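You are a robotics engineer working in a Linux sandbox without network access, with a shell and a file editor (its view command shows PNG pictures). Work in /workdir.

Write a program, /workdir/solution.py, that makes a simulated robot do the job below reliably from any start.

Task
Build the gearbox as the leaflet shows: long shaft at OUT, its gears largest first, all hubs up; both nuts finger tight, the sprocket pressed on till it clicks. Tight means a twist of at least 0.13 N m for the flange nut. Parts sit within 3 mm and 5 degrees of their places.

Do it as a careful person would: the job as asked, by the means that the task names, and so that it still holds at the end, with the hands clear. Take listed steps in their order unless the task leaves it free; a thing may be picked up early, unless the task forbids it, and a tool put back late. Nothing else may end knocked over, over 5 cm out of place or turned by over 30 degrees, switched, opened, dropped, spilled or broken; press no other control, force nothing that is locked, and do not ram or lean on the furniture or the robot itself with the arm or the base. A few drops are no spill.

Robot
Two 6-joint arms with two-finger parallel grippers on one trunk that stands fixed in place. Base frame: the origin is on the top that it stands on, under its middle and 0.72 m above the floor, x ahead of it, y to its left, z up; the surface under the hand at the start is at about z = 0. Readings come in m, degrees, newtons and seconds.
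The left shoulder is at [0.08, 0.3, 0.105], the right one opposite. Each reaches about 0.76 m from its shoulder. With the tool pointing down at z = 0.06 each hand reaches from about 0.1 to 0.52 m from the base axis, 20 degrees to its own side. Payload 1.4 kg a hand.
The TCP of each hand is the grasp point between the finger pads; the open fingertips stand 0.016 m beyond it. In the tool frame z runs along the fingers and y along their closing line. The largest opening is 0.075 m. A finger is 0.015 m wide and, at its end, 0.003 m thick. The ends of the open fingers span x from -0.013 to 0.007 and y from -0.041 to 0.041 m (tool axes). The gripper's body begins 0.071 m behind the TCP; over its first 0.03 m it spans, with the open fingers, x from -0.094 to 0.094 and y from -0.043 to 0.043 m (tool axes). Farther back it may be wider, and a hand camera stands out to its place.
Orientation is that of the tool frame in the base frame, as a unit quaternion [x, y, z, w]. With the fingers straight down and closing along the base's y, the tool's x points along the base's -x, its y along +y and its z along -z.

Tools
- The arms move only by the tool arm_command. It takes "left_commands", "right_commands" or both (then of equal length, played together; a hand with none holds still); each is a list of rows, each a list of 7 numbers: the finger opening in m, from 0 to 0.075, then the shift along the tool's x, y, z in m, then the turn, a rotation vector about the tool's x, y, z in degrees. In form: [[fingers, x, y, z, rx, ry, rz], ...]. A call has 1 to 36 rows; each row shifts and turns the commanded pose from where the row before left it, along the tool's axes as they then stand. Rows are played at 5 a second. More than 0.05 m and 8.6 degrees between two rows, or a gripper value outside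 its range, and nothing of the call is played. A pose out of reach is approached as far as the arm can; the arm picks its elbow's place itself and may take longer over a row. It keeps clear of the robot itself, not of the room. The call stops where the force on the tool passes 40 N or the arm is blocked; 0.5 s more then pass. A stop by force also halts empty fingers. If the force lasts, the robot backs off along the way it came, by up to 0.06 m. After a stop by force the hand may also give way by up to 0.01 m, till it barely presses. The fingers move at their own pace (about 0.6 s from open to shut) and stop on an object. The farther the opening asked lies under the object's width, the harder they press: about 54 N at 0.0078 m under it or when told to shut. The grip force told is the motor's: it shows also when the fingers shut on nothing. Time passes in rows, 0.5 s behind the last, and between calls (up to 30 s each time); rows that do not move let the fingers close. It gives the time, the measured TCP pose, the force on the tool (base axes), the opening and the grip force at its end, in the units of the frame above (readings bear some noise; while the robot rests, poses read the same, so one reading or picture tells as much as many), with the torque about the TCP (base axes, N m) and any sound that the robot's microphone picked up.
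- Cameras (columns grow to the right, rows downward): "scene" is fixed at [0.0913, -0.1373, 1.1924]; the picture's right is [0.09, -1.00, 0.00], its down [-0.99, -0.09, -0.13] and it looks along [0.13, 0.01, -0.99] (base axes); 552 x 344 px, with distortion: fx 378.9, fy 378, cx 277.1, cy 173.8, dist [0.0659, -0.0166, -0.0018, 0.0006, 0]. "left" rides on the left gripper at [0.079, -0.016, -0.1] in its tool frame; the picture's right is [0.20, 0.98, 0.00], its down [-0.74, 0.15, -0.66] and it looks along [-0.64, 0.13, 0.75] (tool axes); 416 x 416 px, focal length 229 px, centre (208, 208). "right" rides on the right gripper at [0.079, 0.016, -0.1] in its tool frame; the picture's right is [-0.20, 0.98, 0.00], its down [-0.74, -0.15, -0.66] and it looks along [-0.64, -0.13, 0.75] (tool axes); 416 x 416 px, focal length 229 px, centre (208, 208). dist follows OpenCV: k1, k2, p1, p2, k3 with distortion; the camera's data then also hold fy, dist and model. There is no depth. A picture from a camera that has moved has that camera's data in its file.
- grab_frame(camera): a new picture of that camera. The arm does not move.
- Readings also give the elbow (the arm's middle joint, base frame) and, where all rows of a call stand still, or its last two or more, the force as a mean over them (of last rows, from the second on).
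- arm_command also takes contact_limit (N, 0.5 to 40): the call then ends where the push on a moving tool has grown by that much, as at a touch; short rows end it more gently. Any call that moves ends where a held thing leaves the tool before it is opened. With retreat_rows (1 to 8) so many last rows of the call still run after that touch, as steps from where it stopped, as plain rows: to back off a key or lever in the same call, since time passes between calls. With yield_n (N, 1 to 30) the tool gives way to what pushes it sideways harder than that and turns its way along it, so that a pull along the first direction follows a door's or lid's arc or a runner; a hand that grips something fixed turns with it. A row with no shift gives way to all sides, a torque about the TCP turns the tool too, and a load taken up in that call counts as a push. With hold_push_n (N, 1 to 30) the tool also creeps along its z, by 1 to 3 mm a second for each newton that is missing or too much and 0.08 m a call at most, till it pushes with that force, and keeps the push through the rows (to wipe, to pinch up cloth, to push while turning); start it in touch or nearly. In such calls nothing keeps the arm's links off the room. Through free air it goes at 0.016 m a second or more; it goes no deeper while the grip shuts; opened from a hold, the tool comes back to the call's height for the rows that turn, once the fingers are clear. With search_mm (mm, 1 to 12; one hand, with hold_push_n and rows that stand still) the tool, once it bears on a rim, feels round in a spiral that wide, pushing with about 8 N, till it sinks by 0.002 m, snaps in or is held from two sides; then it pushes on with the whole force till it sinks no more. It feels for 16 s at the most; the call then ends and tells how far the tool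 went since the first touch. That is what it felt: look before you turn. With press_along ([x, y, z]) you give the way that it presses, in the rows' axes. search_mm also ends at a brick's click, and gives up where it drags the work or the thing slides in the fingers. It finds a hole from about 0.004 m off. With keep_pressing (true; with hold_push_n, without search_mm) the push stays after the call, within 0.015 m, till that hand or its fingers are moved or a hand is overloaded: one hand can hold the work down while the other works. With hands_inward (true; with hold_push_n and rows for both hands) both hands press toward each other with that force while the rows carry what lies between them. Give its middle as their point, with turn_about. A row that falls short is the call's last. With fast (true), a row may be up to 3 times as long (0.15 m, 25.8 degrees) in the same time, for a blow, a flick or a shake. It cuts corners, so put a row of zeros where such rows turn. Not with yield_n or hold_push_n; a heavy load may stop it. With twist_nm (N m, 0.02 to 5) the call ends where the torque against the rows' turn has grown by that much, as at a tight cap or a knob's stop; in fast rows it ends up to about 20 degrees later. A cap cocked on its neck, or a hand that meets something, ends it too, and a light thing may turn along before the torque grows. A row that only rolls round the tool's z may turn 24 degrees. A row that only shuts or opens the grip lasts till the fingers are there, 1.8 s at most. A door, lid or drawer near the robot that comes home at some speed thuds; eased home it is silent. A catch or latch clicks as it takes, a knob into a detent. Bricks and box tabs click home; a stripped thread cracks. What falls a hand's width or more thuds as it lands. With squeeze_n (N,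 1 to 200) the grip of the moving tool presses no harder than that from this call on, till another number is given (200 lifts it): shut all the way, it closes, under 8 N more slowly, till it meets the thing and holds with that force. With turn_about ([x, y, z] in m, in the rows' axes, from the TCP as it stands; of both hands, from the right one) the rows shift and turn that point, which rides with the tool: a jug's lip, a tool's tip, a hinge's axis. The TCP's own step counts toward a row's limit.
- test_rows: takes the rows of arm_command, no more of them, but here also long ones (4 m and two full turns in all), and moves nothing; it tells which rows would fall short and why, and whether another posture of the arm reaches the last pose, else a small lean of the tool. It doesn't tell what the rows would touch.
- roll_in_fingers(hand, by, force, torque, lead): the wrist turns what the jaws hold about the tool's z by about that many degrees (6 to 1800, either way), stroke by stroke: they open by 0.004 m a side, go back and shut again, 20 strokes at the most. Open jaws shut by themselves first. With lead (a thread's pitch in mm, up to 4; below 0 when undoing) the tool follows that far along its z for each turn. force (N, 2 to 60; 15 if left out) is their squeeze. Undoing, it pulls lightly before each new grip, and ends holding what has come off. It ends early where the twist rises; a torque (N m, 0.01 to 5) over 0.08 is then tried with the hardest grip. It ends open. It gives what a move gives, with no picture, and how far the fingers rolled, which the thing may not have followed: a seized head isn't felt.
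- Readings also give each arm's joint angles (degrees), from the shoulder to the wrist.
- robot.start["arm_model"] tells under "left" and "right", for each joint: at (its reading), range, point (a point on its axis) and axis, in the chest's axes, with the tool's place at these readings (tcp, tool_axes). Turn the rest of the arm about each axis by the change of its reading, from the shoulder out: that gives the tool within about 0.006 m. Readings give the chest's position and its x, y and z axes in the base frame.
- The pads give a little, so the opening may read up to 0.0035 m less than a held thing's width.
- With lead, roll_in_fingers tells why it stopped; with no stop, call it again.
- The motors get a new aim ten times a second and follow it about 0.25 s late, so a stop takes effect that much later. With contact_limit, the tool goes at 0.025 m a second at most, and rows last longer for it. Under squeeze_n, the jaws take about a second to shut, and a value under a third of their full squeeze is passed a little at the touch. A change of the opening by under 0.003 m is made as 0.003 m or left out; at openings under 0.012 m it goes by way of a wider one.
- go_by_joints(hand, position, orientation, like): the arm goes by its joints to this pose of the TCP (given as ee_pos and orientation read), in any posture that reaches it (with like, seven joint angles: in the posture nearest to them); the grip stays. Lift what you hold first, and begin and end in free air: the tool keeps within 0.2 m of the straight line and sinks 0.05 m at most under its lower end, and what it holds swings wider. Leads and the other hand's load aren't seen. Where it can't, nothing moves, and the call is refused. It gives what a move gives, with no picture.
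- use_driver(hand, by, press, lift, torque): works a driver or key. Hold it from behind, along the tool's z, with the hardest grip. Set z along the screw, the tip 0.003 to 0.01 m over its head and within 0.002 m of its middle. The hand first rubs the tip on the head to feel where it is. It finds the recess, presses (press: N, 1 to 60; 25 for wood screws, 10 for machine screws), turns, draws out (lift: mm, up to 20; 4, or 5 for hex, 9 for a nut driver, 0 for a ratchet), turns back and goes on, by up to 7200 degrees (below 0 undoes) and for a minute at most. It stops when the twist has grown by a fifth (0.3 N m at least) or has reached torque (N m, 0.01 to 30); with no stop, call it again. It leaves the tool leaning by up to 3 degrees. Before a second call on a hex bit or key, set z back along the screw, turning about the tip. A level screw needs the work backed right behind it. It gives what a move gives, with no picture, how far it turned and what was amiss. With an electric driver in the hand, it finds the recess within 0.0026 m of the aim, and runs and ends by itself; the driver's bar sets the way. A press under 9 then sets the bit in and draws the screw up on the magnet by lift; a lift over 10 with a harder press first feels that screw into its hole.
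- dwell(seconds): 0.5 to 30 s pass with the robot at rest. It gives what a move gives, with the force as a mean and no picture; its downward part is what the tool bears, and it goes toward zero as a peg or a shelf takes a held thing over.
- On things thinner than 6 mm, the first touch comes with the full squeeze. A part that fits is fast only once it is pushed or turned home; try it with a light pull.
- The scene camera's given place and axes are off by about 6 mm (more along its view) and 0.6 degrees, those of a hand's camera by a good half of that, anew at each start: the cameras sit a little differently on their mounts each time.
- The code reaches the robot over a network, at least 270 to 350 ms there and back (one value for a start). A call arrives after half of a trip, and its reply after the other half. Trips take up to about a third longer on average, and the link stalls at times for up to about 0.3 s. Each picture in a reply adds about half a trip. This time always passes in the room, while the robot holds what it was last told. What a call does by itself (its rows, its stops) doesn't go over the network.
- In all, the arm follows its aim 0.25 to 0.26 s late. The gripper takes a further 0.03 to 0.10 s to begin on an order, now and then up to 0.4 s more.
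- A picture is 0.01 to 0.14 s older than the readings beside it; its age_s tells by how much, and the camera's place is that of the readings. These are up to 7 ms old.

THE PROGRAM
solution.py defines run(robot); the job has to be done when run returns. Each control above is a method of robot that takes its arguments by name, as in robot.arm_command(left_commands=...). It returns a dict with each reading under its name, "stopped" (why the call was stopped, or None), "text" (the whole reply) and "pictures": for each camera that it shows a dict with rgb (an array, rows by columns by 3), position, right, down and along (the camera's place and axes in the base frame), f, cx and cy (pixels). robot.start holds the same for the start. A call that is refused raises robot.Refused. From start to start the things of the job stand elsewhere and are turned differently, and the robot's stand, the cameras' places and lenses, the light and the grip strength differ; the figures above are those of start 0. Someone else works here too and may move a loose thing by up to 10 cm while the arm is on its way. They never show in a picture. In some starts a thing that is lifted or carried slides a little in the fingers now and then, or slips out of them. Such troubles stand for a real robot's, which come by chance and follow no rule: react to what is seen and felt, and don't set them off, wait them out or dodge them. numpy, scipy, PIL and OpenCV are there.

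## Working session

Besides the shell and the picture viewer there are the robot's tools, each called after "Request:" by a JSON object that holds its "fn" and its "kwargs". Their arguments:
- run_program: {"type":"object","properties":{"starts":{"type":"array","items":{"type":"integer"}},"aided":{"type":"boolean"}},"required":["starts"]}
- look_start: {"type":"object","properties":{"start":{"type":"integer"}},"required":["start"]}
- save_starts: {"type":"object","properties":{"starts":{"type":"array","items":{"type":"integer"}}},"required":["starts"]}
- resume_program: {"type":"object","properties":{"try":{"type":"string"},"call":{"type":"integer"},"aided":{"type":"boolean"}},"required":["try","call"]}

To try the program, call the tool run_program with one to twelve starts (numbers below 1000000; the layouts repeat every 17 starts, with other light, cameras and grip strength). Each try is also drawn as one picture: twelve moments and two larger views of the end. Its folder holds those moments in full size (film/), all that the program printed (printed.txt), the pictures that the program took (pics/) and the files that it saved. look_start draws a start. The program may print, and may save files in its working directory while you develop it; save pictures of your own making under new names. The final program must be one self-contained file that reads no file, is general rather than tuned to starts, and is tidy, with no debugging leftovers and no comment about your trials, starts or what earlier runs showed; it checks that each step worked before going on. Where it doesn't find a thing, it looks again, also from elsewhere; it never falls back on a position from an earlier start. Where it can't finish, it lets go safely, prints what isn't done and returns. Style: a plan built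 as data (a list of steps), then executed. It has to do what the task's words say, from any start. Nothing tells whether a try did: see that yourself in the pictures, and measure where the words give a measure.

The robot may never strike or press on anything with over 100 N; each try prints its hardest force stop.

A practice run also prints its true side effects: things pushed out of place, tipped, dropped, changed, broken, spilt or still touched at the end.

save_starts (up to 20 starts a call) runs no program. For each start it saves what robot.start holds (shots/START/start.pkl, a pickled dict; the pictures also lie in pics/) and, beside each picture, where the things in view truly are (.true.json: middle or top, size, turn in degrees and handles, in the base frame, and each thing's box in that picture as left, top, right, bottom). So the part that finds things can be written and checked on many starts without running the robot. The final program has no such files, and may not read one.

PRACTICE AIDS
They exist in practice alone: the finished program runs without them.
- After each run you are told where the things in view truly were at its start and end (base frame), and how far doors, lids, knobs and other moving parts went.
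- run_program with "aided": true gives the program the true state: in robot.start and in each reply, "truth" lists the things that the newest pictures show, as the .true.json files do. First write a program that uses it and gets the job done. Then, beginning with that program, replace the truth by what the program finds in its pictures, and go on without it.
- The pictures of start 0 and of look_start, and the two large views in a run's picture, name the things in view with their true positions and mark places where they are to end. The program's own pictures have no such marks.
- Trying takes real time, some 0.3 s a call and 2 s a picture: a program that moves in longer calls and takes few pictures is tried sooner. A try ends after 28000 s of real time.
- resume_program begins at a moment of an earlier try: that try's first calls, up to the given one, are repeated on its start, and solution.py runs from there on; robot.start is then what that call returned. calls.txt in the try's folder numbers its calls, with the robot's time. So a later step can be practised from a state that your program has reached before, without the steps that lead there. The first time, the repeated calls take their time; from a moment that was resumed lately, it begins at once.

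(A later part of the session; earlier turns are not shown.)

```bash
cd /workdir && cat src/d_belief.py src/e_arm.py src/f_room.py
```

```text
# -------------------------------------------------------------------- belief

class Belief:
    """The Kalman filter. Its members keep their own estimates and get a slot in the covariance."""

    SIZE = 216

    def __init__(self):
        self.spread = np.zeros((self.SIZE, self.SIZE))
        self.members = []

    def enrol(self, member, sigmas):
        first = self.members[-1].slot.stop if self.members else 0
        member.slot = slice(first, first + len(sigmas))
        self.members.append(member)
        self.reset(member, sigmas)

    def reset(self, member, sigmas):
        self.fade(member.slot, 0.0)
        self.loosen(member.slot, sigmas)

    def fade(self, slot, kept):
        self.spread[slot] *= np.reshape(kept, (-1, 1))
        self.spread[:, slot] *= kept

    def loosen(self, slot, sigmas):
        self.spread[slot, slot] += np.diag(np.square(sigmas))

    def update(self, slope, noise, information, target):
        """Takes in a measurement of slope @ state + noise, given in information form."""
        shared = self.spread @ slope.T
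        gain = shared @ np.linalg.inv(np.eye(len(slope)) + information @ (slope @ shared + noise))
        change = gain @ target
        self.spread -= gain @ information @ shared.T
        self.spread = (self.spread + self.spread.T) / 2
        for member in self.members:
            member.correct(change[member.slot])


def sigmas_of(lean, yaw, across, up):
    """Standard deviations of an upright thing's twist, from degrees and mm."""
    return np.array([lean * DEG, lean * DEG, yaw * DEG, across * MM, across * MM, up * MM])


class Body:
    """Something with an uncertain pose in its parent's frame; with no parent, in the base frame."""

    def __init__(self, belief, local, sigmas, parent=None):
        self.belief, self.local, self.parent = belief, local, parent
        belief.enrol(self, sigmas)

    @property
    def pose(self):
        return self.parent.pose @ self.local if self.parent else self.local

    @property
    def position(self):
        return self.pose[:3, 3]

    def correct(self, change):
        self.local = twisted(self.local, change)

    def slope(self):
        """The derivative of its twist in the base frame by the filter's state."""
        if not self.parent:
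            return np.eye(6, Belief.SIZE, self.slot.start)
        outer = self.parent.pose
        slope = lever(outer[:3, :3] @ self.local[:3, 3]) @ self.parent.slope()
        slope[:, self.slot] = both_parts(outer[:3, :3])
        return slope

    def slope_against(self, other):
        return self.slope() - lever(self.position - other.pose[:3, 3]) @ other.slope()

    def doubt_against(self, other):
        """The standard deviation of its level position as seen from the other."""
        slope = self.slope_against(other)[3:5]
        return np.sqrt(np.linalg.eigvalsh(slope @ self.belief.spread @ slope.T)[-1])

    def put(self, parent, local, sigmas):
        self.parent, self.local = parent, local
        self.belief.reset(self, sigmas)


class Thing(Body):
    def __init__(self, belief, kind):
        super().__init__(belief, np.eye(4), np.zeros(6))
        self.kind, self.shape = kind, SHAPES[kind]
        self.known = self.dropped = self.fallen = False

    def put(self, parent, local, sigmas):
        super().put(parent, local, sigmas)
        self.known = True

    @property
    def leaning(self):
        return lean_of(self.pose) > 20 * DEG

    def solids(self):
        """Its cylinders in the base frame."""
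        if self.leaning:
            points = carry(self.pose, self.shape.rims)
            return np.c_[points[:, :2], np.full(len(points), 3 * MM), points[:, 2] - 3 * MM, points[:, 2] + 3 * MM]
        solids = np.reshape(self.shape.solids, (-1, 5)) * MM
        middles = carry(self.pose, np.c_[solids[:, :2], solids[:, 3:].mean(1)])
        halves = (solids[:, 4] - solids[:, 3]) / 2
        return np.c_[middles[:, :2], solids[:, 2], middles[:, 2] - halves, middles[:, 2] + halves]


class Hand:
    """Where a tool truly is. Each joint errs by an offset, a give under load, a scale and a drift."""

    OFFSET = np.array([2.5, 2.5, 2.5, 2.5, 2.5, 2.5]) * DEG
    GIVE = np.array([0.0, 0.15, 0.3, 0.5, 0.5, 0.0]) * DEG
    SCALE = np.array([0.6, 0.6, 0.6, 0.6, 0.6, 0.6]) * DEG
    DRIFT = np.array([0.2, 0.15, 0.15, 0.25, 0.25, 0.25]) * DEG

    def __init__(self, belief, start, side):
        self.belief, self.side, self.linkage = belief, side, Linkage(start, side)
        self.errors = np.zeros((4, 6))
        belief.enrol(self, np.r_[self.OFFSET, self.GIVE, self.SCALE, self.DRIFT])
        self.home = self.joints = self.linkage.from_reading(start[side + "_joint angles"])
        self.width = start[side + "_width"]
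        picture = start["pictures"][side]
        sign = 1 if side == "left" else -1
        axes = np.array([[0.2029 * sign, 0.9792, 0], [-0.7382, 0.1530 * sign, -0.6570], [-0.6434, 0.1333 * sign, 0.7539]]).T
        self.mount = frame(Rotation.from_matrix(axes).as_matrix(), np.array([78.9, -16.45 * sign, -100.1]) * MM)
        self.camera = Body(belief, self.mount, np.repeat([0.25 * DEG, 3 * MM], 3), self)
        self.read(View(picture).told @ inverse(self.mount))

    def factors(self, joints):
        loads = self.linkage.loads(*self.linkage.forward(joints)[1:])
        return np.array([np.ones(6), loads, joints - self.home, np.ones(6)])

    def read(self, told):
        """Takes in the tool's pose as the motors tell it."""
        joints = self.linkage.solve(told)
        kept = np.exp(-abs(joints - self.joints) / (20 * DEG) - length(joints - self.joints) / (120 * DEG))
        drift = slice(self.slot.stop - 6, self.slot.stop)
        self.belief.fade(drift, kept)
        self.belief.loosen(drift, self.DRIFT * np.sqrt(1 - kept ** 2))
        self.errors[3] *= kept
        self.told, self.joints, self.now = told, joints, self.factors(joints)
        self.correct(np.zeros(24))

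    def correct(self, change):
        self.errors += change.reshape(4, 6)
        self.pose, spots, hinges = self.linkage.forward(self.joints + (self.errors * self.now).sum(0))
        self.by_joints = np.hstack([hinges, np.cross(hinges, spots[6] - spots[:6])]).T

    def slope(self):
        slope = np.zeros((6, Belief.SIZE))
        slope[:, self.slot] = np.tile(self.by_joints, 4) * self.now.ravel()
        return slope

    def joints_for(self, pose):
        """What the joints read when the tool truly has this pose."""
        joints = self.linkage.solve(pose)
        return joints - (self.errors * self.factors(joints - self.errors[0])).sum(0)


# ---------------------------------------------------------------------- arms

OPEN, NEAREST = 0.075, 0.17
PINCH, FINGERTIP = np.array([[1, 0, 10], [2, 0, 15]]) * MM
GUARDED_HAND = np.array([[-35, 0, -86, 80], [97, 0, -109, 20], [0, 0, -10, 30]]) * MM
TIP_BEYOND, TIP_HALF = 5 * MM, 6 * MM


def finger_balls():
    """Points on the faces of the shut finger at +y, in mm, with no radius."""
    balls = []
    for z in np.arange(15, -72, -5.0):
        back, inner, outer = (np.interp(-z, -FINGER_Z, table) for table in (FINGER_BACK, FINGER_INNER, FINGER_OUTER))
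        back = min(back, -2)
        balls += [(x, y, z, 0) for x in np.linspace(FINGER_FRONT, back, 2 + int((FINGER_FRONT - back) / 9)) for y in (inner, outer)]
        balls += [(FINGER_FRONT, y, z, 0) for y in np.arange(inner + 7, outer - 3, 7)]
    return np.array(balls)


def hull_balls(side, width):
    """Balls (x, y, z, radius) in the tool's frame that stand for fingers, body and camera."""
    finger = FINGER_BALLS + [0, width / MM / 2, 0, 0]
    half, sign = max(43, width / MM / 2 + 30) - 12, 1 if side == "left" else -1
    palm = [(x, y, -83, 12) for x in np.linspace(-82, 4, 8) for y in np.linspace(-half, half, 7)]
    body = [(-44, 0, z, 32) for z in (-110, -135, -160)]
    camera = [(85, -17 * sign, -106, 24)] + [(x, -8 * sign, -125, 14) for x in (0, 20, 40, 60)]
    return np.vstack([finger, finger * [1, -1, 1, 1], palm, body, camera]) * MM


FINGER_BALLS = finger_balls()


class Arm(Hand):
    """Moves one arm through poses that are given in the true frame."""

    MOST_ROWS = 36

    def __init__(self, robot, belief, side):
        super().__init__(belief, robot.start, side)
        self.robot, self.reply = robot, robot.start
        self.opening, self.held, self.heard = OPEN, None, set()
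        self.aim, self.trail = self.told, np.zeros(6)
        self.foot = self.linkage.base * [1, 1, 0]

    def note(self, reply):
        self.reply, self.width = reply, reply[self.side + "_width"]
        self.heard.update(sound for sound in ("snap", "click") if sound in str(reply.get("heard")))
        self.read(frame(Rotation.from_quat(reply[self.side + "_orientation"]).as_matrix(), reply[self.side + "_ee_pos"]))

    @property
    def force(self):
        return np.array(self.reply[self.side + "_contact_force"])

    def slack(self, pose):
        return self.linkage.slack(self.linkage.solve(pose) - self.errors[0])

    def still(self, count=1):
        return [[self.opening, 0, 0, 0, 0, 0, 0]] * count

    def rows(self, poses, step):
        """The rows that take the aim through these poses, allowing for how the tool trails it."""
        rows = []
        for pose in poses:
            goal = twisted(self.linkage.forward(self.joints_for(pose))[0], self.trail)
            twist = twist_between(self.aim, goal)
            for following in between(self.aim, goal, int(max(length(twist[3:]) / step, length(twist[:3]) / (8.4 * DEG))) + 1):
                change = inverse(self.aim) @ following
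                rows.append([self.opening, *change[:3, 3].tolist(), *(turn_vector(change[:3, :3]) / DEG).tolist()])
                self.aim = following
        return rows

    def play(self, rows, **options):
        """Plays the rows; tells why they were cut short, if they were."""
        for first in range(0, len(rows), self.MOST_ROWS):
            self.note(self.robot.arm_command(**{self.side + "_commands": rows[first:first + self.MOST_ROWS]}, **options))
            stop = self.reply["stopped"] or next((key for key in self.reply if "out of reach" in key), None)
            if stop:
                self.aim = twisted(self.told, self.trail)
                return stop
        return None

    def follow(self, poses, step=0.045, rest=1):
        stop = self.play(self.rows(poses, step) + self.still(rest))
        if stop:
            raise Trouble(f"the {self.side} arm was stopped: {stop}")

    def miss(self, pose):
        """How far the tool is from a pose, with a degree counting as a millimetre."""
        twist = twist_between(self.pose, pose)
        return max(length(twist[3:]), length(twist[:3]) / DEG * MM)

    def learn_trail(self, gain):
        self.trail += gain * (twist_between(self.told, self.aim) - self.trail)

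    def settle(self, pose, within=1.0 * MM, tries=4):
        """Brings the tool to a pose in free air. The joints stick and slip, so corrections are damped."""
        for _ in range(tries):
            if self.miss(pose) < within:
                break
            gap = twist_between(self.pose, pose)
            self.follow([twisted(pose, -gap * MM / length(gap[3:]) * 2), pose] if length(gap[3:]) > 6 * MM else [pose], 0.015)
            self.learn_trail(0.6)

    def set_opening(self, opening, **options):
        self.opening = float(np.clip(opening, 0, OPEN))
        self.play(self.still(3), **options)

    def lifted(self, pose, height):
        """The pose moved to that height, tilted outward and drawn in no more than the arm needs."""
        outward = level(heading(pose[:3, 3] - self.linkage.base))
        for cost in range(12):
            for drawn in range(cost // 2 + 1):
                axes = turn(np.cross(outward, Z) * 5 * DEG * (cost - 2 * drawn)) @ pose[:3, :3]
                moved = frame(axes, pose[:3, 3] * [1, 1, 0] + height * Z - 0.02 * drawn * outward)
                if self.slack(moved) > 2.5 * DEG:
                    return moved
        return None

    def drawn_in(self, pose, distance):
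        outward = pose[:3, 3] * [1, 1, 0] - self.foot
        return shifted(pose, -np.clip(length(outward) - NEAREST, 0, distance) * level(heading(outward)))

    def balls(self, pose, hull):
        """The hull at a pose, with the wrist and the forearm, in the base frame."""
        spots = self.linkage.forward(self.linkage.solve(pose))[1]
        limbs = np.vstack([spots[4], np.linspace(spots[3], spots[2], 6)])
        return np.vstack([np.c_[carry(pose, hull[:, :3]), hull[:, 3]], np.c_[limbs, np.full(7, 0.045)]])

    def guarded(self, pose):
        """Balls round the hand, the forearm and, the last five, the upper arm; the robot keeps them clear of itself."""
        spots = self.linkage.forward(self.linkage.solve(pose))[1]
        limbs = np.vstack([spots[4], np.linspace(spots[3], spots[2], 5), np.linspace(spots[2], spots[1], 6)[1:]])
        return np.vstack([np.c_[carry(pose, GUARDED_HAND[:, :3]), GUARDED_HAND[:, 3]], np.c_[limbs, np.full(len(limbs), 0.069)]])

    def poised(self, swing, reach, roll=0.0, tilt=0.0):
        """A pose above all that stands on the bench, or None."""
        return self.lifted(frame(tool_axes(swing + roll, tilt), self.foot + reach * level(swing)), 0.19)


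# ---------------------------------------------------------------------- room

KINDS = ["housing", "rack", "leaflet", "long shaft", "short shaft", "bridge", "sprocket",
         "bearing", "bearing", "nut", "nut", *TEETH]
MAST = [[0, 0, 0.055, 0, 0.03], [0, 0, 0.048, 0, 0.11]] + [[0.025 - 0.36 * z, 0, 0.036, z - 0.03, z + 0.03] for z in np.arange(0.12, 0.6, 0.05)]
STAND = np.array([[0.06, 0.3, 0.06, 0, 0.16], [0.06, -0.3, 0.06, 0, 0.16], *MAST])
GUARDED_STAND = np.array([[0.06, 0.3, 0.04, 0.088], [0.06, -0.3, 0.04, 0.088]]
                         + [[min(0.025 - 0.36 * z, 0), 0, z, 0.036] for z in np.arange(0.03, 0.6, 0.04)])
LEAFLET_ZONE = 0.13
ON_TABLE = sigmas_of(0.3, 0, 4, 0.3)


def gaps(balls, solids):
    """The least distance between balls and upright cylinders."""
    low, high = balls[:, :2].min(0) - 0.08, balls[:, :2].max(0) + 0.08
    near = ((solids[:, :2] + solids[:, 2:3] > low) & (solids[:, :2] - solids[:, 2:3] < high)).all(1)
    solids = np.float32(solids[near & (solids[:, 4] > (balls[:, 2] - balls[:, 3]).min() - 0.04)])
    if not len(solids):
        return 0.04
    x, y, z, radius = np.float32(balls[balls[:, 2] - balls[:, 3] < solids[:, 4].max() + 0.04]).T[..., None]
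    across = np.hypot(x - solids[:, 0], y - solids[:, 1]) - solids[:, 2]
    up = np.maximum(solids[:, 3] - z, z - solids[:, 4])
    distance = np.hypot(np.maximum(across, 0), np.maximum(up, 0)) + np.minimum(np.maximum(across, up), 0)
    return float((distance - radius).min(initial=0.04))


def heights(points, solids, margin):
    """The top of the highest of these cylinders, widened by a margin, at each point."""
    tops = np.zeros(points.shape[:-1], np.float32)
    for x, y, radius, _, top in solids:
        tops[(length(points[..., :2] - [x, y]) < radius + margin) & (tops < top)] = top
    return tops


class Room:
    """The robot's picture of its workplace: what is where, and how to get about in it."""

    MATCH_NOISE = np.diag(sigmas_of(0.1, 0.1, 0.1, 0.1) ** 2)

    def __init__(self, robot):
        self.robot, self.belief = robot, Belief()
        self.arms = [Arm(robot, self.belief, side) for side in SIDES]
        self.things = [Thing(self.belief, kind) for kind in KINDS]
        self.housing, self.rack, self.leaflet, *self.parts = self.things
        self.rests, self.idle = {}, {arm: GUARDED_STAND for arm in self.arms}
        self.view, self.seen = None, {}

    @property
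    def arm(self):
        """The arm that stands nearer to the housing."""
        return min(self.arms, key=lambda arm: length(arm.foot - self.housing.position))

    @property
    def ahead(self):
        return heading(self.housing.pose[:3, 0])

    def other(self, arm):
        return self.arms[arm is self.arms[0]]

    def known(self, *but):
        return [thing for thing in self.things if thing.known and thing not in but]

    def named(self, kind):
        return next(thing for thing in self.things if thing.kind == kind)

    def solids(self, *but):
        return np.vstack([STAND] + [thing.solids() for thing in self.known(*but)])

    # ----- looking

    def weigh(self, slope, outline, least=0.45, window=None):
        """Matches an outline and, if enough of it is found, learns from it."""
        match = outline.match(slope @ self.belief.spread @ slope.T + self.MATCH_NOISE if window is None else np.diag(window ** 2))
        if match is None or match.count < 14:
            return None
        if match.score > least * match.count / (match.count + 10) and match.share > least:
            self.belief.update(slope, self.MATCH_NOISE, match.information, match.target)
            return True
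        return False

    def picture(self, arm):
        view = View(self.robot.grab_frame(camera=arm.side)["pictures"][arm.side])
        arm.read(view.told @ inverse(arm.mount))
        view.pose = arm.camera.pose
        if arm.width > 0.02 and not arm.held:
            slope = arm.slope() - lever(arm.pose[:3, 3] - arm.camera.position) @ arm.camera.slope()
            self.weigh(slope, Outline(view, Shape(finger_edges(arm.width / MM)), arm.pose, [], masked=False), 0.6)
            view.pose = arm.camera.pose
        view.hide_gripper(arm.pose, arm.width)
        return view

    def sight(self, arm, view, thing, window=None):
        """Whether the thing is where it is believed to be; None if the view can't tell."""
        view.pose = arm.camera.pose
        view, shape = (view.coarser(thing.shape, thing.pose), thing.shape.lying) if thing.leaning else (view, thing.shape)
        outline = Outline(view, shape, thing.pose, self.solids(thing))
        return self.weigh(thing.slope_against(arm.camera), outline, window=window)

    def look(self, arm, *things):
        """Takes a picture and tells for each of these things whether it shows it."""
        self.view = self.picture(arm)
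        others = [thing for thing in self.known(self.leaflet) if length(thing.position - arm.camera.position) < 0.38]
        self.seen = {thing: self.sight(arm, self.view, thing) for thing in dict.fromkeys([self.housing, *things, *others])}
        self.view.pose = arm.camera.pose
        return [self.seen[thing] for thing in things]

    # ----- getting about

    def leaflet_gaps(self, points):
        """Until the leaflet is found, all behind the housing counts as taken."""
        if not self.leaflet.known:
            return LEAFLET_ZONE - carry(inverse(self.housing.pose), points)[..., 0]
        x, y, z = np.moveaxis(carry(inverse(self.leaflet.pose), points), -1, 0)
        before = z * np.sin(LEAFLET_LEAN) - x * np.cos(LEAFLET_LEAN)
        return np.max([before, abs(y) - LEAFLET_HALF * MM, z - LEAFLET_TALL * MM, x - 0.2], 0)

    def wall_gaps(self, points):
        return BENCH_BACK * MM - carry(inverse(self.housing.pose), points)[..., 0]

    def leeway(self, arm, pose):
        """About how far the robot is from stopping the arm for meeting the stand or the other arm at rest."""
        own, others = arm.guarded(pose)[:-5, None], self.idle[self.other(arm)]
        return (length(own[..., :3] - others[:, :3]) - own[..., 3] - others[:, 3]).min()

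    def clearance(self, arm, pose, hull, solids):
        """How near the arm comes to anything at that pose; the fingers may touch the bench."""
        balls = arm.balls(pose, hull)
        middles, radii = balls[:, :3], balls[:, 3]
        return min(gaps(balls[:-3], solids), (middles[:, 2] - radii)[radii > 0.0115].min(), self.leeway(arm, pose) / 2 + 0.007,
                   (self.leaflet_gaps(middles) - radii).min() - 0.005, (self.wall_gaps(middles) - radii).min() - 0.025)

    def hull(self, arm):
        """The arm's hull with what it holds."""
        balls = hull_balls(arm.side, max(arm.opening, arm.width))
        if arm.held:
            rims = carry(arm.held.local, arm.held.shape.rims)
            balls = np.vstack([balls, np.c_[rims, np.zeros(len(rims))]])
        return balls

    def column(self, arm, pose, height):
        """Poses straight up from this one, or None if the arm doesn't get that high."""
        count = int(np.ceil((height - pose[2, 3]) / 0.03))
        poses = [pose] + [arm.lifted(pose, z) for z in np.linspace(pose[2, 3], height, max(count, 0) + 1)[1:]]
        return None if any(pose is None for pose in poses) else poses

    def sweep(self, arm, first, second):
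        """Poses between two others, with the joints moving evenly."""
        start, end = arm.linkage.solve(first), arm.linkage.solve(second)
        count = int(max(abs(end - start).max() / (7 * DEG), length(second[:3, 3] - first[:3, 3]) / 0.025)) + 1
        return [arm.linkage.forward(joints)[0] for joints in np.linspace(start, end, count + 1)[1:-1]]

    def route(self, arm, goal):
        """Up, across and down, as low as leaves room; drawn in toward the arm's foot if that is needed."""
        hull, solids = self.hull(arm), self.solids(arm.held)
        best, best_gap = None, -np.inf
        for drawn in (0, 0.05, 0.1, 0.2):
            for height in (0.07, 0.1, 0.13, 0.16, 0.19, 0.22, 0.25, 0.28):
                up, down = self.column(arm, arm.pose, height), self.column(arm, goal, height)
                if up is None or down is None:
                    break
                inner = [arm.drawn_in(pose, drawn) for pose in (up[-1], down[-1])]
                stops = [up[-1], *(pose for pose in inner if drawn and arm.slack(pose) > 2 * DEG), down[-1]]
                across = [pose for first, second in zip(stops, stops[1:]) for pose in self.sweep(arm, first, second) + [second]][:-1]
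                gap = min((min(self.clearance(arm, pose, hull, solids), carry(pose, hull[:, :3])[:, 2].min() - 0.015)
                           for pose in across), default=1)
                if gap > best_gap:
                    best, best_gap = up[1:] + across + down[::-1], gap
                if gap > 0.022:
                    return best
            if best_gap > 0.012:
                break
        if best_gap < 0.004:
            raise Trouble(f"no free way for the {arm.side} arm")
        return best

    def travel(self, arm, goal):
        arm.follow(self.route(arm, goal))
        arm.learn_trail(0.9)
        arm.settle(goal, 5 * MM, 2)

    def choose_rest(self, arm):
        """A pose out to the arm's own side; an arm that stands near the wall is drawn in and stays short of it."""
        side = np.sign(arm.foot[1])
        swing, reach = (side * 85 * DEG, 0.28) if self.wall_gaps(arm.foot) > 0.5 else (self.ahead - side * 50 * DEG, NEAREST)
        self.rests[arm] = arm.poised(swing, reach, tilt=20 * DEG)
        self.idle[arm] = np.vstack([GUARDED_STAND, arm.guarded(self.rests[arm])])

    def park(self, arm):
        if arm.miss(self.rests[arm]) > 0.03:
            self.travel(arm, self.rests[arm])
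```

```bash
cd /workdir && cat src/g_search.py
```

```text
# -------------------------------------------------------------------- search

PART_KINDS = list(dict.fromkeys(KINDS[3:]))


def window_of(shape):
    """How far a thing may be from where the votes put it."""
    return sigmas_of(0.5, 2 if shape.period >= np.pi else 30 * bool(shape.period), 2, 1)


@dataclass(frozen=True)
class Outlook:
    """A pose of a hand, its camera's view from there, and how well that shows each cell of the bench."""
    arm: Arm
    pose: np.ndarray
    view: View
    quality: np.ndarray


class Scout(Room):
    """Finds the housing, the leaflet and the parts with the hands' cameras."""

    def __init__(self, robot):
        super().__init__(robot)
        self.cells, self.outlooks, self.mistakes = None, [], []

    def draw_in(self, arm, inward=0.0, tilt=10 * DEG):
        """Lifts the hand and draws it toward the arm's foot, which needs no knowledge of the room."""
        goal = arm.poised(-np.sign(arm.foot[1]) * inward, NEAREST, tilt=tilt)
        up = self.column(arm, arm.pose, 0.19)
        arm.follow(up + self.sweep(arm, up[-1], goal) + [goal])
        arm.learn_trail(0.9)

    def spot_housing(self, arm):
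        """Goes through a new picture for the housing, allowing that the camera looks higher or lower than told."""
        view, shape = self.picture(arm), self.housing.shape
        believed, outward = view.pose, level(heading(arm.pose[:3, 3] - arm.foot))
        for pitch in np.array([0, 4, -4]) * DEG:
            view.pose = twisted(believed, np.r_[np.cross(Z, outward) * pitch, 0, 0, 0])
            for _, pose in candidates([Overhead(view, arm.foot + 0.36 * outward, 0.3, 0.004)], shape, 5):
                match = Outline(view, shape, pose, []).match(np.diag(sigmas_of(4, 4, 8, 15) ** 2))
                if match and match.share > 0.65 and match.count > 300:
                    seen = believed @ inverse(view.pose) @ twisted(pose, match.twist)
                    guess = upright(seen[:3, 3] * [1, 1, 0], heading(seen[:3, 0]))
                    half_turn = upright([0, 0, 0], np.pi * (guess[0, 0] < 0))
                    self.housing.put(None, guess @ half_turn, sigmas_of(0.02, 10, 100, 0.1))
                    information = np.diag(sigmas_of(1, 1, 6, 6) ** -2)
                    self.belief.update(self.housing.slope_against(arm.camera), self.MATCH_NOISE, information,
                                       information @ twist_between(guess, seen))
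                    return True
        return False

    def find_housing(self):
        for arm in self.arms:
            self.draw_in(arm, 10 * DEG)
        for tilt, inward, arm in itertools.product((10, 22), (10, 40, -20, 65), self.arms):
            self.draw_in(arm, inward * DEG, tilt * DEG)
            if self.spot_housing(arm):
                return
        raise Trouble("found no housing")

    def find_leaflet(self, views):
        """Goes through views of the housing, with their poses in its frame, for the leaflet behind it."""
        overheads = [Overhead(view, [0.22, 0], 0.45, 0.004) for view in views]
        for score, pose in candidates(overheads, self.leaflet.shape, 20, np.arange(-21, 22, 1.5) * DEG):
            if score > 0.3 and LEAFLET_ZONE < pose[0, 3] < BENCH_BACK * MM:
                return self.leaflet.put(self.housing, pose, np.zeros(6))

    def stand_before(self, arm, back, roll):
        """Takes the hand that far before the housing, rolled by so many degrees, if there is room."""
        toward = self.housing.position - arm.foot
        pose = arm.poised(heading(toward), max(length(toward) - back, NEAREST), roll * DEG, 10 * DEG)
        if pose is None or self.clearance(arm, pose, self.hull(arm), self.solids()) < 0.015:
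            return False
        self.travel(arm, pose)
        return True

    def get_bearings(self, arm, stops):
        """Learns how the arm errs from looks at the housing; gives the views that showed it, in its frame."""
        self.park(self.other(arm))
        views = []
        for stop in stops:
            if self.stand_before(arm, *stop) and self.look(arm, self.housing)[0]:
                views.append(self.view.posed(inverse(self.housing.pose) @ self.view.pose))
                if self.leaflet.known:
                    self.discover(arm)
        return views

    def vacant(self, point, view, *but):
        """Whether a part could stand there, in plain sight."""
        x, y, _ = carry(inverse(self.housing.pose), point) / MM
        sight = np.linspace(point, view.eye, 30)
        return (BENCH_FRONT < x < BENCH_BACK and abs(y) < BENCH_HALF and self.leaflet_gaps(sight).min() > 0.005
                and gaps(np.array([[*point[:2], 0.008, 0]]), self.solids(*but)) > 0.006)

    def likeness(self, shape, pose, vote):
        """How much the last picture looks like a thing of that shape there."""
        score = vote * self.view.paint_match(shape, pose)
        if shape.teeth and score > 0.2:
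            score *= 2 * self.view.teeth_match(shape, pose)
        match = score > 0.2 and Outline(self.view, shape, pose, self.solids(self.rack, *self.parts)).match(np.diag(window_of(shape) ** 2))
        return score * match.share ** 2 if match and match.count >= 14 else 0.0

    def discover(self, arm):
        """Goes through the last picture for parts that are not known to be where it shows them."""
        view, found = self.view, []
        overhead = Overhead(view, view.aim, 0.26, 0.002)
        for kind in PART_KINDS:
            for vote, pose in candidates([overhead], SHAPES[kind], 8):
                pose = shifted(pose, ("shaft" in kind) * RACK_FOOT * MM * Z)
                found.append((self.likeness(SHAPES[kind], pose, vote), kind, pose))
        for score, kind, pose in sorted(found, key=lambda entry: -entry[0]):
            spot = pose[:3, 3]
            rival = max((other for other, name, at in found if name != kind and length(at[:3, 3] - spot) < 0.02), default=0)
            astray = [part for part in self.parts if part.kind == kind and not self.seen.get(part) and not (part.dropped and "shaft" in kind) and
                      (not part.known or not part.parent and length(part.position - spot) < 0.16)]
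            if score > max(0.2, rival + 0.06) and astray:
                part = min(astray, key=lambda part: (not part.known or length(part.position - spot) > 0.03, part.known))
                if self.vacant(spot, view, part, *[self.rack] * ("shaft" in kind)):
                    self.adopt(arm, part, pose)
        shafts = self.named("long shaft"), self.named("short shaft")
        if not self.rack.known and all(shaft.known for shaft in shafts):
            first, second = (shaft.position * [1, 1, 0] for shaft in shafts)
            self.rack.put(None, upright((first + second) / 2, heading(second - first) - np.pi / 2), sigmas_of(0.05, 3, 10, 0.2))

    def adopt(self, arm, part, pose):
        window = window_of(part.shape)
        part.put(None, pose, sigmas_of(0.3, window[2] / DEG, 100, 0.3))
        self.seen[part] = part.known = bool(self.sight(arm, self.view, part, window))
        part.fallen = False
        self.view.pose = arm.camera.pose

    def coverage(self, view, points, solids):
        """How well a view shows a part at each of these points."""
        sight = view.eye - points
        quality = np.clip((0.48 - length(sight)) / 0.12, 0, 1) * np.clip((sight[:, 2] / length(sight) - 0.45) / 0.25, 0, 1)
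        for offset in (X, -X, Y, -Y):
            near = np.flatnonzero(quality)
            if len(near):
                quality[near] *= view.shows(view.project(points[near] + 0.03 * offset))
        near = np.flatnonzero(quality)
        quality[near] *= ~hidden_by(points[near], view.eye, solids, -0.008)
        quality[near] *= self.leaflet_gaps(np.linspace(points[near], view.eye, 12)).min(0) > 0.005
        return quality

    def plan_outlooks(self):
        """Lists the poses from which a hand can look at the bench, with what each would show."""
        grid = itertools.product(range(BENCH_FRONT + 20, BENCH_BACK - 10, 30), range(30 - BENCH_HALF, BENCH_HALF, 30), [10])
        cells, solids = carry(self.housing.pose, np.array(list(grid)) * MM), self.solids(*self.parts)
        self.cells = np.array([cell for cell in cells if self.leaflet_gaps(cell) > 0.02 and gaps(np.array([[*cell, 0]]), solids) > 0.01])
        for arm in self.arms:
            blank, hull = View(self.robot.start["pictures"][arm.side]).posed(arm.camera.pose), hull_balls(arm.side, OPEN)
            blank.hide_gripper(arm.pose, OPEN)
            for swing, reach, roll in itertools.product(np.arange(-130, 131, 15) * DEG, np.arange(0.18, 0.55, 0.07), np.arange(-90, 91, 45) * DEG):
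                pose = arm.poised(swing, reach, roll)
                if pose is not None and self.clearance(arm, pose, hull, solids) > 0.03:
                    view = blank.posed(pose @ arm.camera.local)
                    self.outlooks.append(Outlook(arm, pose, view, self.coverage(view, self.cells, solids)))

    def effort(self, outlook):
        arm, other = outlook.arm, self.other(outlook.arm)
        twist = twist_between(arm.pose, outlook.pose)
        return 1 + length(twist[:3]) / 5 + length(twist[3:]) + (other.miss(self.rests[other]) > 0.03) / 2

    def look_from(self, outlook):
        """Goes there and looks for parts; tells whether it got there."""
        arm = outlook.arm
        try:
            self.park(self.other(arm))
            arm.opening = OPEN
            self.travel(arm, outlook.pose)
        except Trouble:
            return False
        self.look(arm)
        self.discover(arm)
        return True

    def relief(self, part, grid):
        """The least and the most height at which a fallen part could rest on each cell."""
        solids = np.vstack([thing.solids() for thing in self.known(part, self.leaflet)])
        broad = solids[(solids[:, 2] > 0.015) | (solids[:, 4] < 0.04)] + [0, 0, 0, 0, 0.01]
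        tops = heights(grid, self.solids(part, self.rack), -4 * MM) + np.float32(self.leaflet_gaps(grid + 0.02 * Z) < -0.005)
        return tops, heights(grid, broad, 4 * MM)

    def distrust(self, part, point):
        """A factor for finds at a place where the part was sought in vain."""
        return 0.6 ** sum(thing is part and length((where - point)[:2]) < 0.025 for thing, where in self.mistakes)

    def inspect(self, part, point):
        """Looks at a place from three sides for a part that may lie any way up."""
        solids, shape, views, eyes = self.solids(part), part.shape.lying, [], []
        spots = point * [1, 1, 0] + np.array(list(itertools.product(*[np.arange(-2, 3) * 0.02] * 2, [0.02])))
        spots[:, 2] += heights(spots, solids, 0.008)
        worths = [self.coverage(outlook.view, spots, solids).mean() / self.effort(outlook) ** 0.3 for outlook in self.outlooks]
        while len(views) < 3 and len(eyes) < 6 and not part.known:
            apart = [min([1, *(length(outlook.view.eye - eye) / 0.15 for eye in eyes)]) for outlook in self.outlooks]
            outlook = self.outlooks[np.argmax(np.multiply(worths, apart))]
            eyes.append(outlook.view.eye)
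            if self.look_from(outlook):
                views.append(self.view)
        if part.known or not views or not shape.fallen:
            return
        overheads = [Overhead(view, point, 0.09 + shape.tall / 2, 2 * MM + shape.tall / 150) for view in views]
        found = []
        for vote, pose in fallen_candidates(overheads, shape, *self.relief(part, overheads[0].grid), 24):
            if fallen_paint(views, shape, pose) > 0.1:
                likeness, pose = fit_fallen(views, shape, pose, solids)
                found.append((vote * likeness * self.distrust(part, shape.middle(pose)), pose))
        score, pose = max(found, key=lambda entry: entry[0], default=(0, None))
        if score > 0.2:
            part.put(None, pose, sigmas_of(4, 4, 4, 2))
            part.fallen = True

    def hunches(self, part):
        """Places in the last picture that look somewhat like the part, upright or fallen."""
        view, shape = self.view, part.shape.lying
        if not shape.fallen:
            found = candidates([Overhead(view, view.aim, 0.26, 0.002)], shape, 2)
            return [pose[:3, 3] for vote, pose in found if vote > 0.28 and self.vacant(pose[:3, 3], view)]
        overhead = Overhead(view, view.aim, 0.26, 3 * MM)
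        tops, supports = self.relief(part, overhead.grid)
        found = fallen_candidates([overhead], shape, tops, 0 * supports, 12)
        return [shape.middle(pose) for vote, pose in found if vote * fallen_paint([view], shape, pose) > 0.55
                and self.vacant(shape.middle(pose) * [1, 1, 0], view)]

    def survey_bench(self, chances, looks):
        """Looks again and again where the chances left are best; yields after each look."""
        outlooks = list(self.outlooks)
        for _ in range(looks):
            outlook = outlooks.pop(int(np.argmax([chances @ outlook.quality / self.effort(outlook) for outlook in outlooks])))
            if self.look_from(outlook):
                chances = chances * (1 - 0.9 * self.coverage(self.view, self.cells, self.solids(*self.parts)))
                yield

    def search(self, part, around=None):
        """Looks for a part where it was lost, at what looks like it on the bench, and in the housing."""
        inspected, chances = [], np.ones(len(self.cells))

        def follow_up(points):
            for point in points:
                if not part.known and all(length((point - other)[:2]) > 0.05 for other in inspected):
                    inspected.append(point)
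                    self.inspect(part, point)
            return part.known

        if around is not None:
            chances = np.exp(-length(self.cells - around * [1, 1, 0]) / 0.1)
            if follow_up([around] + [self.housing.position] * int(length((around - self.housing.position)[:2]) < 0.14)):
                return
        for _ in self.survey_bench(chances, 22):
            if part.known or len(inspected) < 8 and follow_up(self.hunches(part)[:2]):
                return
        follow_up(carry(self.housing.pose, np.array([[0, 0, 0], [0.08, 0.07, 0], [0.08, -0.07, 0]])))

    def survey(self):
        self.find_housing()
        for arm in self.arms:
            self.choose_rest(arm)
        for stops in (((0.12, 0), (0.06, 0), (0.04, 25), (0.06, -25)), ((0.15, 15), (0.15, -15), (0.02, 40), (0.02, -40))):
            views = self.get_bearings(self.arm, stops)
            if len(views) > 1:
                self.find_leaflet(views)
            if self.leaflet.known:
                break
        else:
            raise Trouble("the hand's camera does not show the housing with a leaflet behind it")
        self.get_bearings(self.other(self.arm), ((0.2, 0), (0.17, 25), (0.2, -25)))
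        self.plan_outlooks()
        for _ in self.survey_bench(np.ones(len(self.cells)), 16):
            if all(part.known for part in self.parts):
                break
```

```bash
cd /workdir && cat src/i_assembly.py
```

```text
# ------------------------------------------------------------------ assembly

IN, OUT = SEAT_Y, -SEAT_Y
SHAFT_FOOT, GEAR_FOOT, SPROCKET_FOOT, NUT_FOOT = 14, 31, 123.5, 121.5
CLOSE_FIT = 8 * MM
SLIDE = sigmas_of(1.5, 1.5, 0.7, 1.0)
THREAD_START, PITCH, STROKE, FINGER_TIGHT = 130, 1.5, 60 * DEG, 0.25


def tip_pose(point, yaw, tilt):
    """The tool's pose with the tips of the shut fingers on a point."""
    axes = tool_axes(yaw, tilt)
    return frame(axes, point + (TIP_BEYOND * np.cos(tilt) + TIP_HALF * np.sin(tilt)) * Z - axes @ PINCH)


class Builder(Handler):
    """Fits the parts, with the arm that stands nearer to the housing."""

    grasp = None

    def place(self, y, z):
        return carry(self.housing.pose, np.array([0, y, z]) * MM)

    def height(self, thing):
        return (thing.position[2] - self.housing.position[2]) / MM

    def frontal(self, y, z, rise=0.02, sunk=0.0):
        """A berth between the posts, which the tool reaches from the front."""
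        return Berth(self.place(y, z), rise, self.ahead + np.arange(-45, 46, 7.5) * DEG, CLOSE_FIT, sunk)

    # ----- moves that the steps share

    def take(self, part, berth):
        self.grasp = self.fetch(part, self.arm, berth)

    def held(self, y, z, turned=0.0):
        """The tool's pose that has the held part's foot at this place of the housing."""
        return self.holding(self.arm, self.place(y, z), self.grasp.yaw + turned)

    def over(self, y, z):
        return lambda rise: self.held(y, z + rise / MM)

    def over_shaft(self, shaft):
        return lambda rise: self.holding(self.arm, carry(shaft.pose, (shaft.shape.tall + 1.5 * MM) * Z) + rise * Z, self.grasp.yaw)

    def shaft_at(self, y):
        return self.named("long shaft" if y == OUT else "short shaft")

    def check_hold(self, *others):
        """Looks how the part now sits in the fingers."""
        part = self.arm.held
        for doubt in (1, 3):
            self.belief.loosen(part.slot, doubt * GRIPS[part.kind].doubt(SLIDE))
            if self.look(self.arm, part, *others)[0]:
                return
        raise Trouble(f"the {part.kind} is not in the fingers as it was taken")

    def line_up(self, held_at, *others):
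        """Brings the held part just over its hole or pin; held_at(rise) is the tool's pose that high over it."""
        for _ in range(3):
            self.arm.settle(held_at(5 * MM), 0.8 * MM, 3)
            self.look(self.arm, self.arm.held, *others)
            if length((self.arm.held.position - (held_at(0) @ self.arm.held.local)[:3, 3])[:2]) < 0.7 * MM:
                break

    def approach(self, held_at, *others, over=0.018):
        arm = self.arm
        self.travel(arm, arm.lifted(held_at(0), held_at(over)[2, 3]))
        self.check_hold(*others)
        self.line_up(held_at, *others)

    def push(self, poses, step=2 * MM):
        """Aims through these poses, which the soft arm follows as far as it can; gives the held part's height."""
        self.arm.follow(poses, step, 2)
        return self.height(self.arm.held)

    def enter(self, held_at, *others, depth=2.5 * MM):
        """Starts the held part that deep into its hole or onto its pin, feeling round if it lands on the rim."""
        def entered(poses, step):
            self.push(poses, step)
            return self.arm.held.position[2] < (held_at(-depth) @ self.arm.held.local)[2, 3]

        for _ in range(3):
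            low = held_at(-depth - 5.5 * MM)
            spirals = ([shifted(low, radius * MM * level(1.05 * turns)) for turns, radius in enumerate(np.linspace(*radii, 19))]
                       for radii in ((1, 4.5), (4.5, 7.5)))
            if entered([held_at(-depth - 4.5 * MM)], 2 * MM) or any(entered(spiral + [low], 0.01) for spiral in spirals):
                return
            self.arm.follow([held_at(9 * MM)])
            self.check_hold(*others)
            self.line_up(held_at, *others)
        raise Trouble(f"the {self.arm.held.kind} does not go in")

    def release(self, y, z, sigmas, rise=0.03):
        """Eases off, opens and draws back."""
        arm = self.arm
        arm.follow([shifted(arm.pose, -MM * Z)])
        own = heading(arm.held.pose[:3, 0]) - self.ahead
        self.let_go(arm, self.housing, upright(np.array([0, y, z]) * MM, own), sigmas, CLOSE_FIT)
        arm.follow([arm.lifted(arm.pose, arm.pose[2, 3] + rise * share) for share in (0.5, 1)], 0.015)

    def lies_home(self, part, y, z, sigmas, within):
        """Looks whether the part lies level at its place, from a second side if need be."""
        home = upright(np.array([0, y, z]) * MM, heading(part.local[:3, 0]))
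        for stop in (None, (0.07, 0), (0.04, 30), (0.04, -30)):
            if stop is None or self.stand_before(self.arm, *stop):
                part.put(self.housing, home, sigmas)
                if self.look(self.arm, part)[0] and self.height(part) > z - 6:
                    break
        else:
            part.known = False
            raise Trouble(f"the {part.kind} is not at its place")
        if self.height(part) > z + within or lean_of(part.local) > 3.5 * DEG:
            return False
        part.put(self.housing, upright(home[:3, 3], heading(part.local[:3, 0])), sigmas_of(0.5, 2, 0.3, 0.3))
        return True

    def reach_in(self, pose):
        """Goes to a pose in the gearbox: straight from nearby, else from above."""
        if length((self.arm.pose - pose)[:2, 3]) > 0.035:
            self.travel(self.arm, self.arm.lifted(pose, pose[2, 3] + 0.02))
        self.arm.settle(pose, 1.2 * MM, 4)

    def grip_again(self, part, y):
        self.arm.opening = GRIPS[part.kind].width + CLOSE_FIT
        self.reach_in(grasp_pose(part.kind, self.place(y, self.height(part)), self.grasp.yaw, self.grasp.tilt))
        self.close_on(self.arm, part)

    def press(self, point, depth):
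        """Presses on a point with the tips of the shut fingers."""
        arm, pose = self.arm, tip_pose(point, self.grasp.yaw, self.grasp.tilt)
        arm.opening = 0.0
        self.reach_in(shifted(pose, 0.008 * Z))
        arm.follow([shifted(pose, -depth * Z)], 3 * MM, 2)
        arm.follow([arm.lifted(pose, pose[2, 3] + rise) for rise in (0.012, 0.03)], 0.015)
        arm.set_opening(0.045)

    # ----- the steps: each part is first fitted, then checked and brought fully home

    def fit_bearing(self, bearing, y, z):
        self.take(bearing, self.frontal(y, 21, sunk=0.008))
        self.approach(self.over(y, SEAT_TOP))
        self.enter(self.over(y, SEAT_TOP), depth=1.5 * MM)
        self.push([self.held(y, SEAT_TOP - 11)])
        self.release(y, z, sigmas_of(5, 0, 0.4, 2))

    def level_bearing(self, bearing, y, z):
        for _ in range(6):
            if self.lies_home(bearing, y, z, sigmas_of(5, 0, 0.4, 2), 1.7):
                return
            self.press(self.place(y, z + BEARING_TALL + 2) + 13.5 * MM * level(heading(-bearing.pose[:3, 2])), 10 * MM)
        raise Trouble("the bearing does not lie flat in its seat")

    def fit_shaft(self, shaft, y, z):
        self.take(shaft, self.frontal(y, z))
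        self.arm.follow([shifted(self.arm.pose, max(0.028 - shaft.position[2], 0) * Z)], 4 * MM)
        self.approach(self.over(y, SEAT_FLOOR + BEARING_TALL))
        self.enter(self.over(y, SEAT_FLOOR + BEARING_TALL))
        for sway in (0, 1, 2):
            home = self.held(y, z - 5.5)
            rocking = [twisted(home, np.r_[sway * DEG * level(angle), 0, 0, 0]) for angle in range(7 * bool(sway))]
            if self.push(rocking + [home]) < z + 3:
                return self.release(y, z, sigmas_of(0.5, 0, 0.3, 0.3), 0.07)
        raise Trouble(f"the {shaft.kind} does not go down into its bearing")

    def check_shaft(self, shaft, y, z):
        for _ in range(3):
            if self.lies_home(shaft, y, z, sigmas_of(1, 0, 0.4, 2), 2.5):
                return
            self.press(carry(shaft.pose, shaft.shape.tall * Z), 12 * MM)
        raise Trouble(f"the {shaft.kind} does not stand fully down in its bearing")

    def gear_berth(self, y, z):
        """The gear at IN comes first and may slide down the last bit; its partner at OUT is led into mesh."""
        low = z + 6 if y == OUT else max(z + 6, 72)
        return self.frontal(y, low, self.shaft_at(y).shape.tall + (SHAFT_FOOT + 8 - low) * MM)

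    def fit_gear(self, gear, y, z):
        shaft = self.shaft_at(y)
        self.take(gear, self.gear_berth(y, z))
        self.belief.loosen(shaft.slot, sigmas_of(0.3, 0, 0, 0))
        self.approach(self.over_shaft(shaft), shaft, over=0.03)
        self.enter(self.over_shaft(shaft), shaft)
        self.lower_gear(gear, y, z)

    def lower_gear(self, gear, y, z):
        """Pushes the gear down and lets go; where tooth meets tooth, lifts it and turns it by part of a tooth."""
        hull, solids = hull_balls(self.arm.side, GRIPS[gear.kind].width + CLOSE_FIT), self.solids(gear)
        low, tooth, last = self.gear_berth(y, z).foot[2] / MM, 2 * np.pi / gear.shape.teeth, 0
        while low > z + 7 and self.clearance(self.arm, self.held(y, low - 6), hull, solids) > 2 * MM:
            low -= 2
        self.arm.follow([self.held(y, low + 10)], 0.01, 0)
        for turned in np.array([0, 1 / 3, -1 / 3, 1 / 6, -1 / 6]) * tooth:
            lifting = [self.held(y, low + 9, last), self.held(y, low + 9, turned)] if turned else []
            if self.push(lifting + [self.held(y, low - 6, turned)], 4 * MM) < low + 0.5:
                break
            last = turned
        self.release(y, z, sigmas_of(2, 0, 0.6, 4))

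    def mesh_gear(self, gear, y, z):
        for _ in range(3):
            if self.lies_home(gear, y, z, sigmas_of(2, 0, 0.6, 4), 3.5):
                return
            self.grip_again(gear, y)
            self.lower_gear(gear, y, z)
        raise Trouble(f"the {gear.kind} does not come down to its place")

    def fit_bridge(self, bridge, y, z):
        arm, mouth = self.arm, SHAFT_FOOT + self.shaft_at(OUT).shape.tall / MM + 1.5
        self.take(bridge, Berth(self.place(y, z), 0.012, self.ahead + np.array([-90, 90]) * DEG, CLOSE_FIT, tilts=(0, 32 * DEG)))
        half_turns = round((heading(bridge.pose[:3, 0]) - yaw_of(arm.pose) + self.grasp.yaw - self.ahead) / np.pi)

        def held_at(rise):
            """Lengthwise over the studs, rolled about its length as far as the wrist needs up there."""
            along = level(self.ahead + np.pi / 2)
            goal = upright(self.place(y, mouth) + rise * Z, self.ahead + np.pi * half_turns)
            poses = [twisted(goal, np.r_[-along * roll, 0, 0, 0]) @ inverse(bridge.local) for roll in np.arange(0, 20, 0.5) * DEG]
            return next((pose for pose in poses if arm.slack(pose) > 1.5 * DEG), poses[-1])

        self.approach(held_at, over=0.016)
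        self.enter(held_at)
        for sway in (0, 1, 2):
            home = held_at((z - mouth - 5) * MM)
            rocking = [shifted(home, sway * MM * level(angle)) for angle in range(7 * bool(sway))]
            if self.push([held_at(-depth * MM) for depth in (12, 18, 24) if not sway] + rocking + [home], 3 * MM) < z + 2:
                break
        self.release(y, z, sigmas_of(1, 0.5, 0.6, 3), 0.02)

    def level_bridge(self, bridge, y, z):
        for _ in range(4):
            if self.lies_home(bridge, y, z, sigmas_of(1, 0.5, 0.6, 3), 2.5):
                return
            high = max((carry(bridge.pose, [0, end * 0.057, bridge.shape.tall]) for end in (1, -1)), key=lambda point: point[2])
            self.press(high, 12 * MM)
        raise Trouble("the bridge does not lie on the posts")

    def fit_nut(self, nut, y, z):
        """Sets the nut on its stud and gives it a first turn."""
        outward = heading(self.place(y, z) - self.arm.foot)
        self.take(nut, Berth(self.place(y, z + 4), 0.02, np.array([outward]), CLOSE_FIT, tilts=(12 * DEG, 28 * DEG)))
        self.approach(self.over(y, STUD_TOP))
        self.enter(self.over(y, STUD_TOP), depth=5 * MM)
        self.push([self.held(y, THREAD_START - 3, -turned) for turned in np.linspace(0, STROKE, 9)], 0.04)
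        self.check_hold()
        if self.height(nut) > THREAD_START + 1.5:
            raise Trouble("the nut does not go onto its thread")
        own = heading(nut.pose[:3, 0]) - self.ahead
        self.let_go(self.arm, self.housing, upright(np.array([0, y, THREAD_START - 0.5]) * MM, own), sigmas_of(1, 3, 0.5, 1), 12 * MM)

    def stroke(self, nut, y, height):
        """Swings back, grips and turns; tells whether it had the nut, how far it turned and whether the twist ended it."""
        arm, middle, wide = self.arm, self.grasp.yaw, GRIPS["nut"].width + 12 * MM

        def arc(first, last, sink):
            yaws = np.linspace(first, last, 2 + int(abs(last - first) / (8 * DEG)))[1:]
            return [grasp_pose("nut", self.place(y, height - sink), yaw, self.grasp.tilt) for yaw in yaws]

        first = middle + STROKE + wrap(heading(nut.pose[:3, 0]) + np.pi / 2 - middle + 15 * DEG, 60 * DEG) - 15 * DEG
        rows = arm.rows(arc(middle + wrap(yaw_of(arm.pose) - middle), first, 0), 0.04) + arm.still()
        arm.opening = 0.0
        arm.play(rows + arm.still())
        gripped, before = abs(arm.width - GRIPS["nut"].width + MM) < 2 * MM, yaw_of(arm.pose)
        stop = arm.play(arm.rows(arc(first, middle - STROKE, 1), 0.04) + arm.still(), twist_nm=FINGER_TIGHT)
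        turned = wrap(before - yaw_of(arm.pose))
        arm.opening = wide
        arm.play(arm.still())
        height = max(height - PITCH * turned / (2 * np.pi), NUT_FOOT - 1)
        nut.put(self.housing, upright(np.array([0, y, height]) * MM, before - turned + np.pi / 2 - self.ahead),
                sigmas_of(1, 4 if gripped else 30, 0.5, 1))
        return gripped, turned, bool(stop)

    def tighten_nut(self, nut, y, z):
        """Turns the nut on, stroke by stroke, until two strokes running end early at the twist of finger tight."""
        arm, tight, missed = self.arm, 0, 0
        if length((arm.pose - nut.pose)[:2, 3]) > 0.02 or arm.pose[2, 3] > nut.position[2] + 0.035:
            arm.opening = GRIPS["nut"].width + 12 * MM
            self.reach_in(grasp_pose("nut", nut.position, self.grasp.yaw, self.grasp.tilt))
        for count in range(45):
            gripped, turned, stopped = self.stroke(nut, y, self.height(nut))
            if stopped or not gripped or count % 4 == 0:
                missed = 0 if self.look(arm, nut)[0] or gripped else missed + 1
            if missed == 2:
                nut.known = False
                raise Trouble("the nut is not on its stud")
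            tight = tight + 1 if stopped and gripped and self.height(nut) < z + 2 and (not tight or turned < 30 * DEG) else 0
            if tight == 2:
                return arm.follow([arm.lifted(arm.pose, arm.pose[2, 3] + 0.03)], 0.015)
        raise Trouble("the nut does not come tight")

    def fit_sprocket(self, sprocket, y, z):
        shaft, outward = self.shaft_at(y), heading(self.place(y, z) - self.arm.foot)
        self.take(sprocket, Berth(self.place(y, z), 0.03, outward + np.arange(-30, 31, 15) * DEG, CLOSE_FIT))
        self.approach(self.over_shaft(shaft))
        self.arm.heard.clear()
        self.enter(self.over_shaft(shaft), depth=5 * MM)
        self.press_sprocket(y, z)

    def press_sprocket(self, y, z):
        """Presses the held sprocket straight down, ever harder, until it clicks; then lets go."""
        arm = self.arm
        self.push([self.held(y, z - 4)], 3 * MM)
        seated = self.held(y, self.height(arm.held))
        for force in range(8, 46, 4):
            if arm.heard or arm.force[2] > 36 or arm.play(arm.rows([arm.linkage.pushing(seated, -force * Z)], 3 * MM) + arm.still(2)):
                break
        arm.follow([seated], 6 * MM)
        self.release(y, z, sigmas_of(1, 3, 0.5, 2))

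    def click_sprocket(self, sprocket, y, z):
        for _ in range(3):
            if self.lies_home(sprocket, y, z, sigmas_of(1, 3, 0.5, 2), 4) and self.arm.heard:
                return
            self.grip_again(sprocket, y)
            self.press_sprocket(y, z)
        raise Trouble("the sprocket does not click")
```

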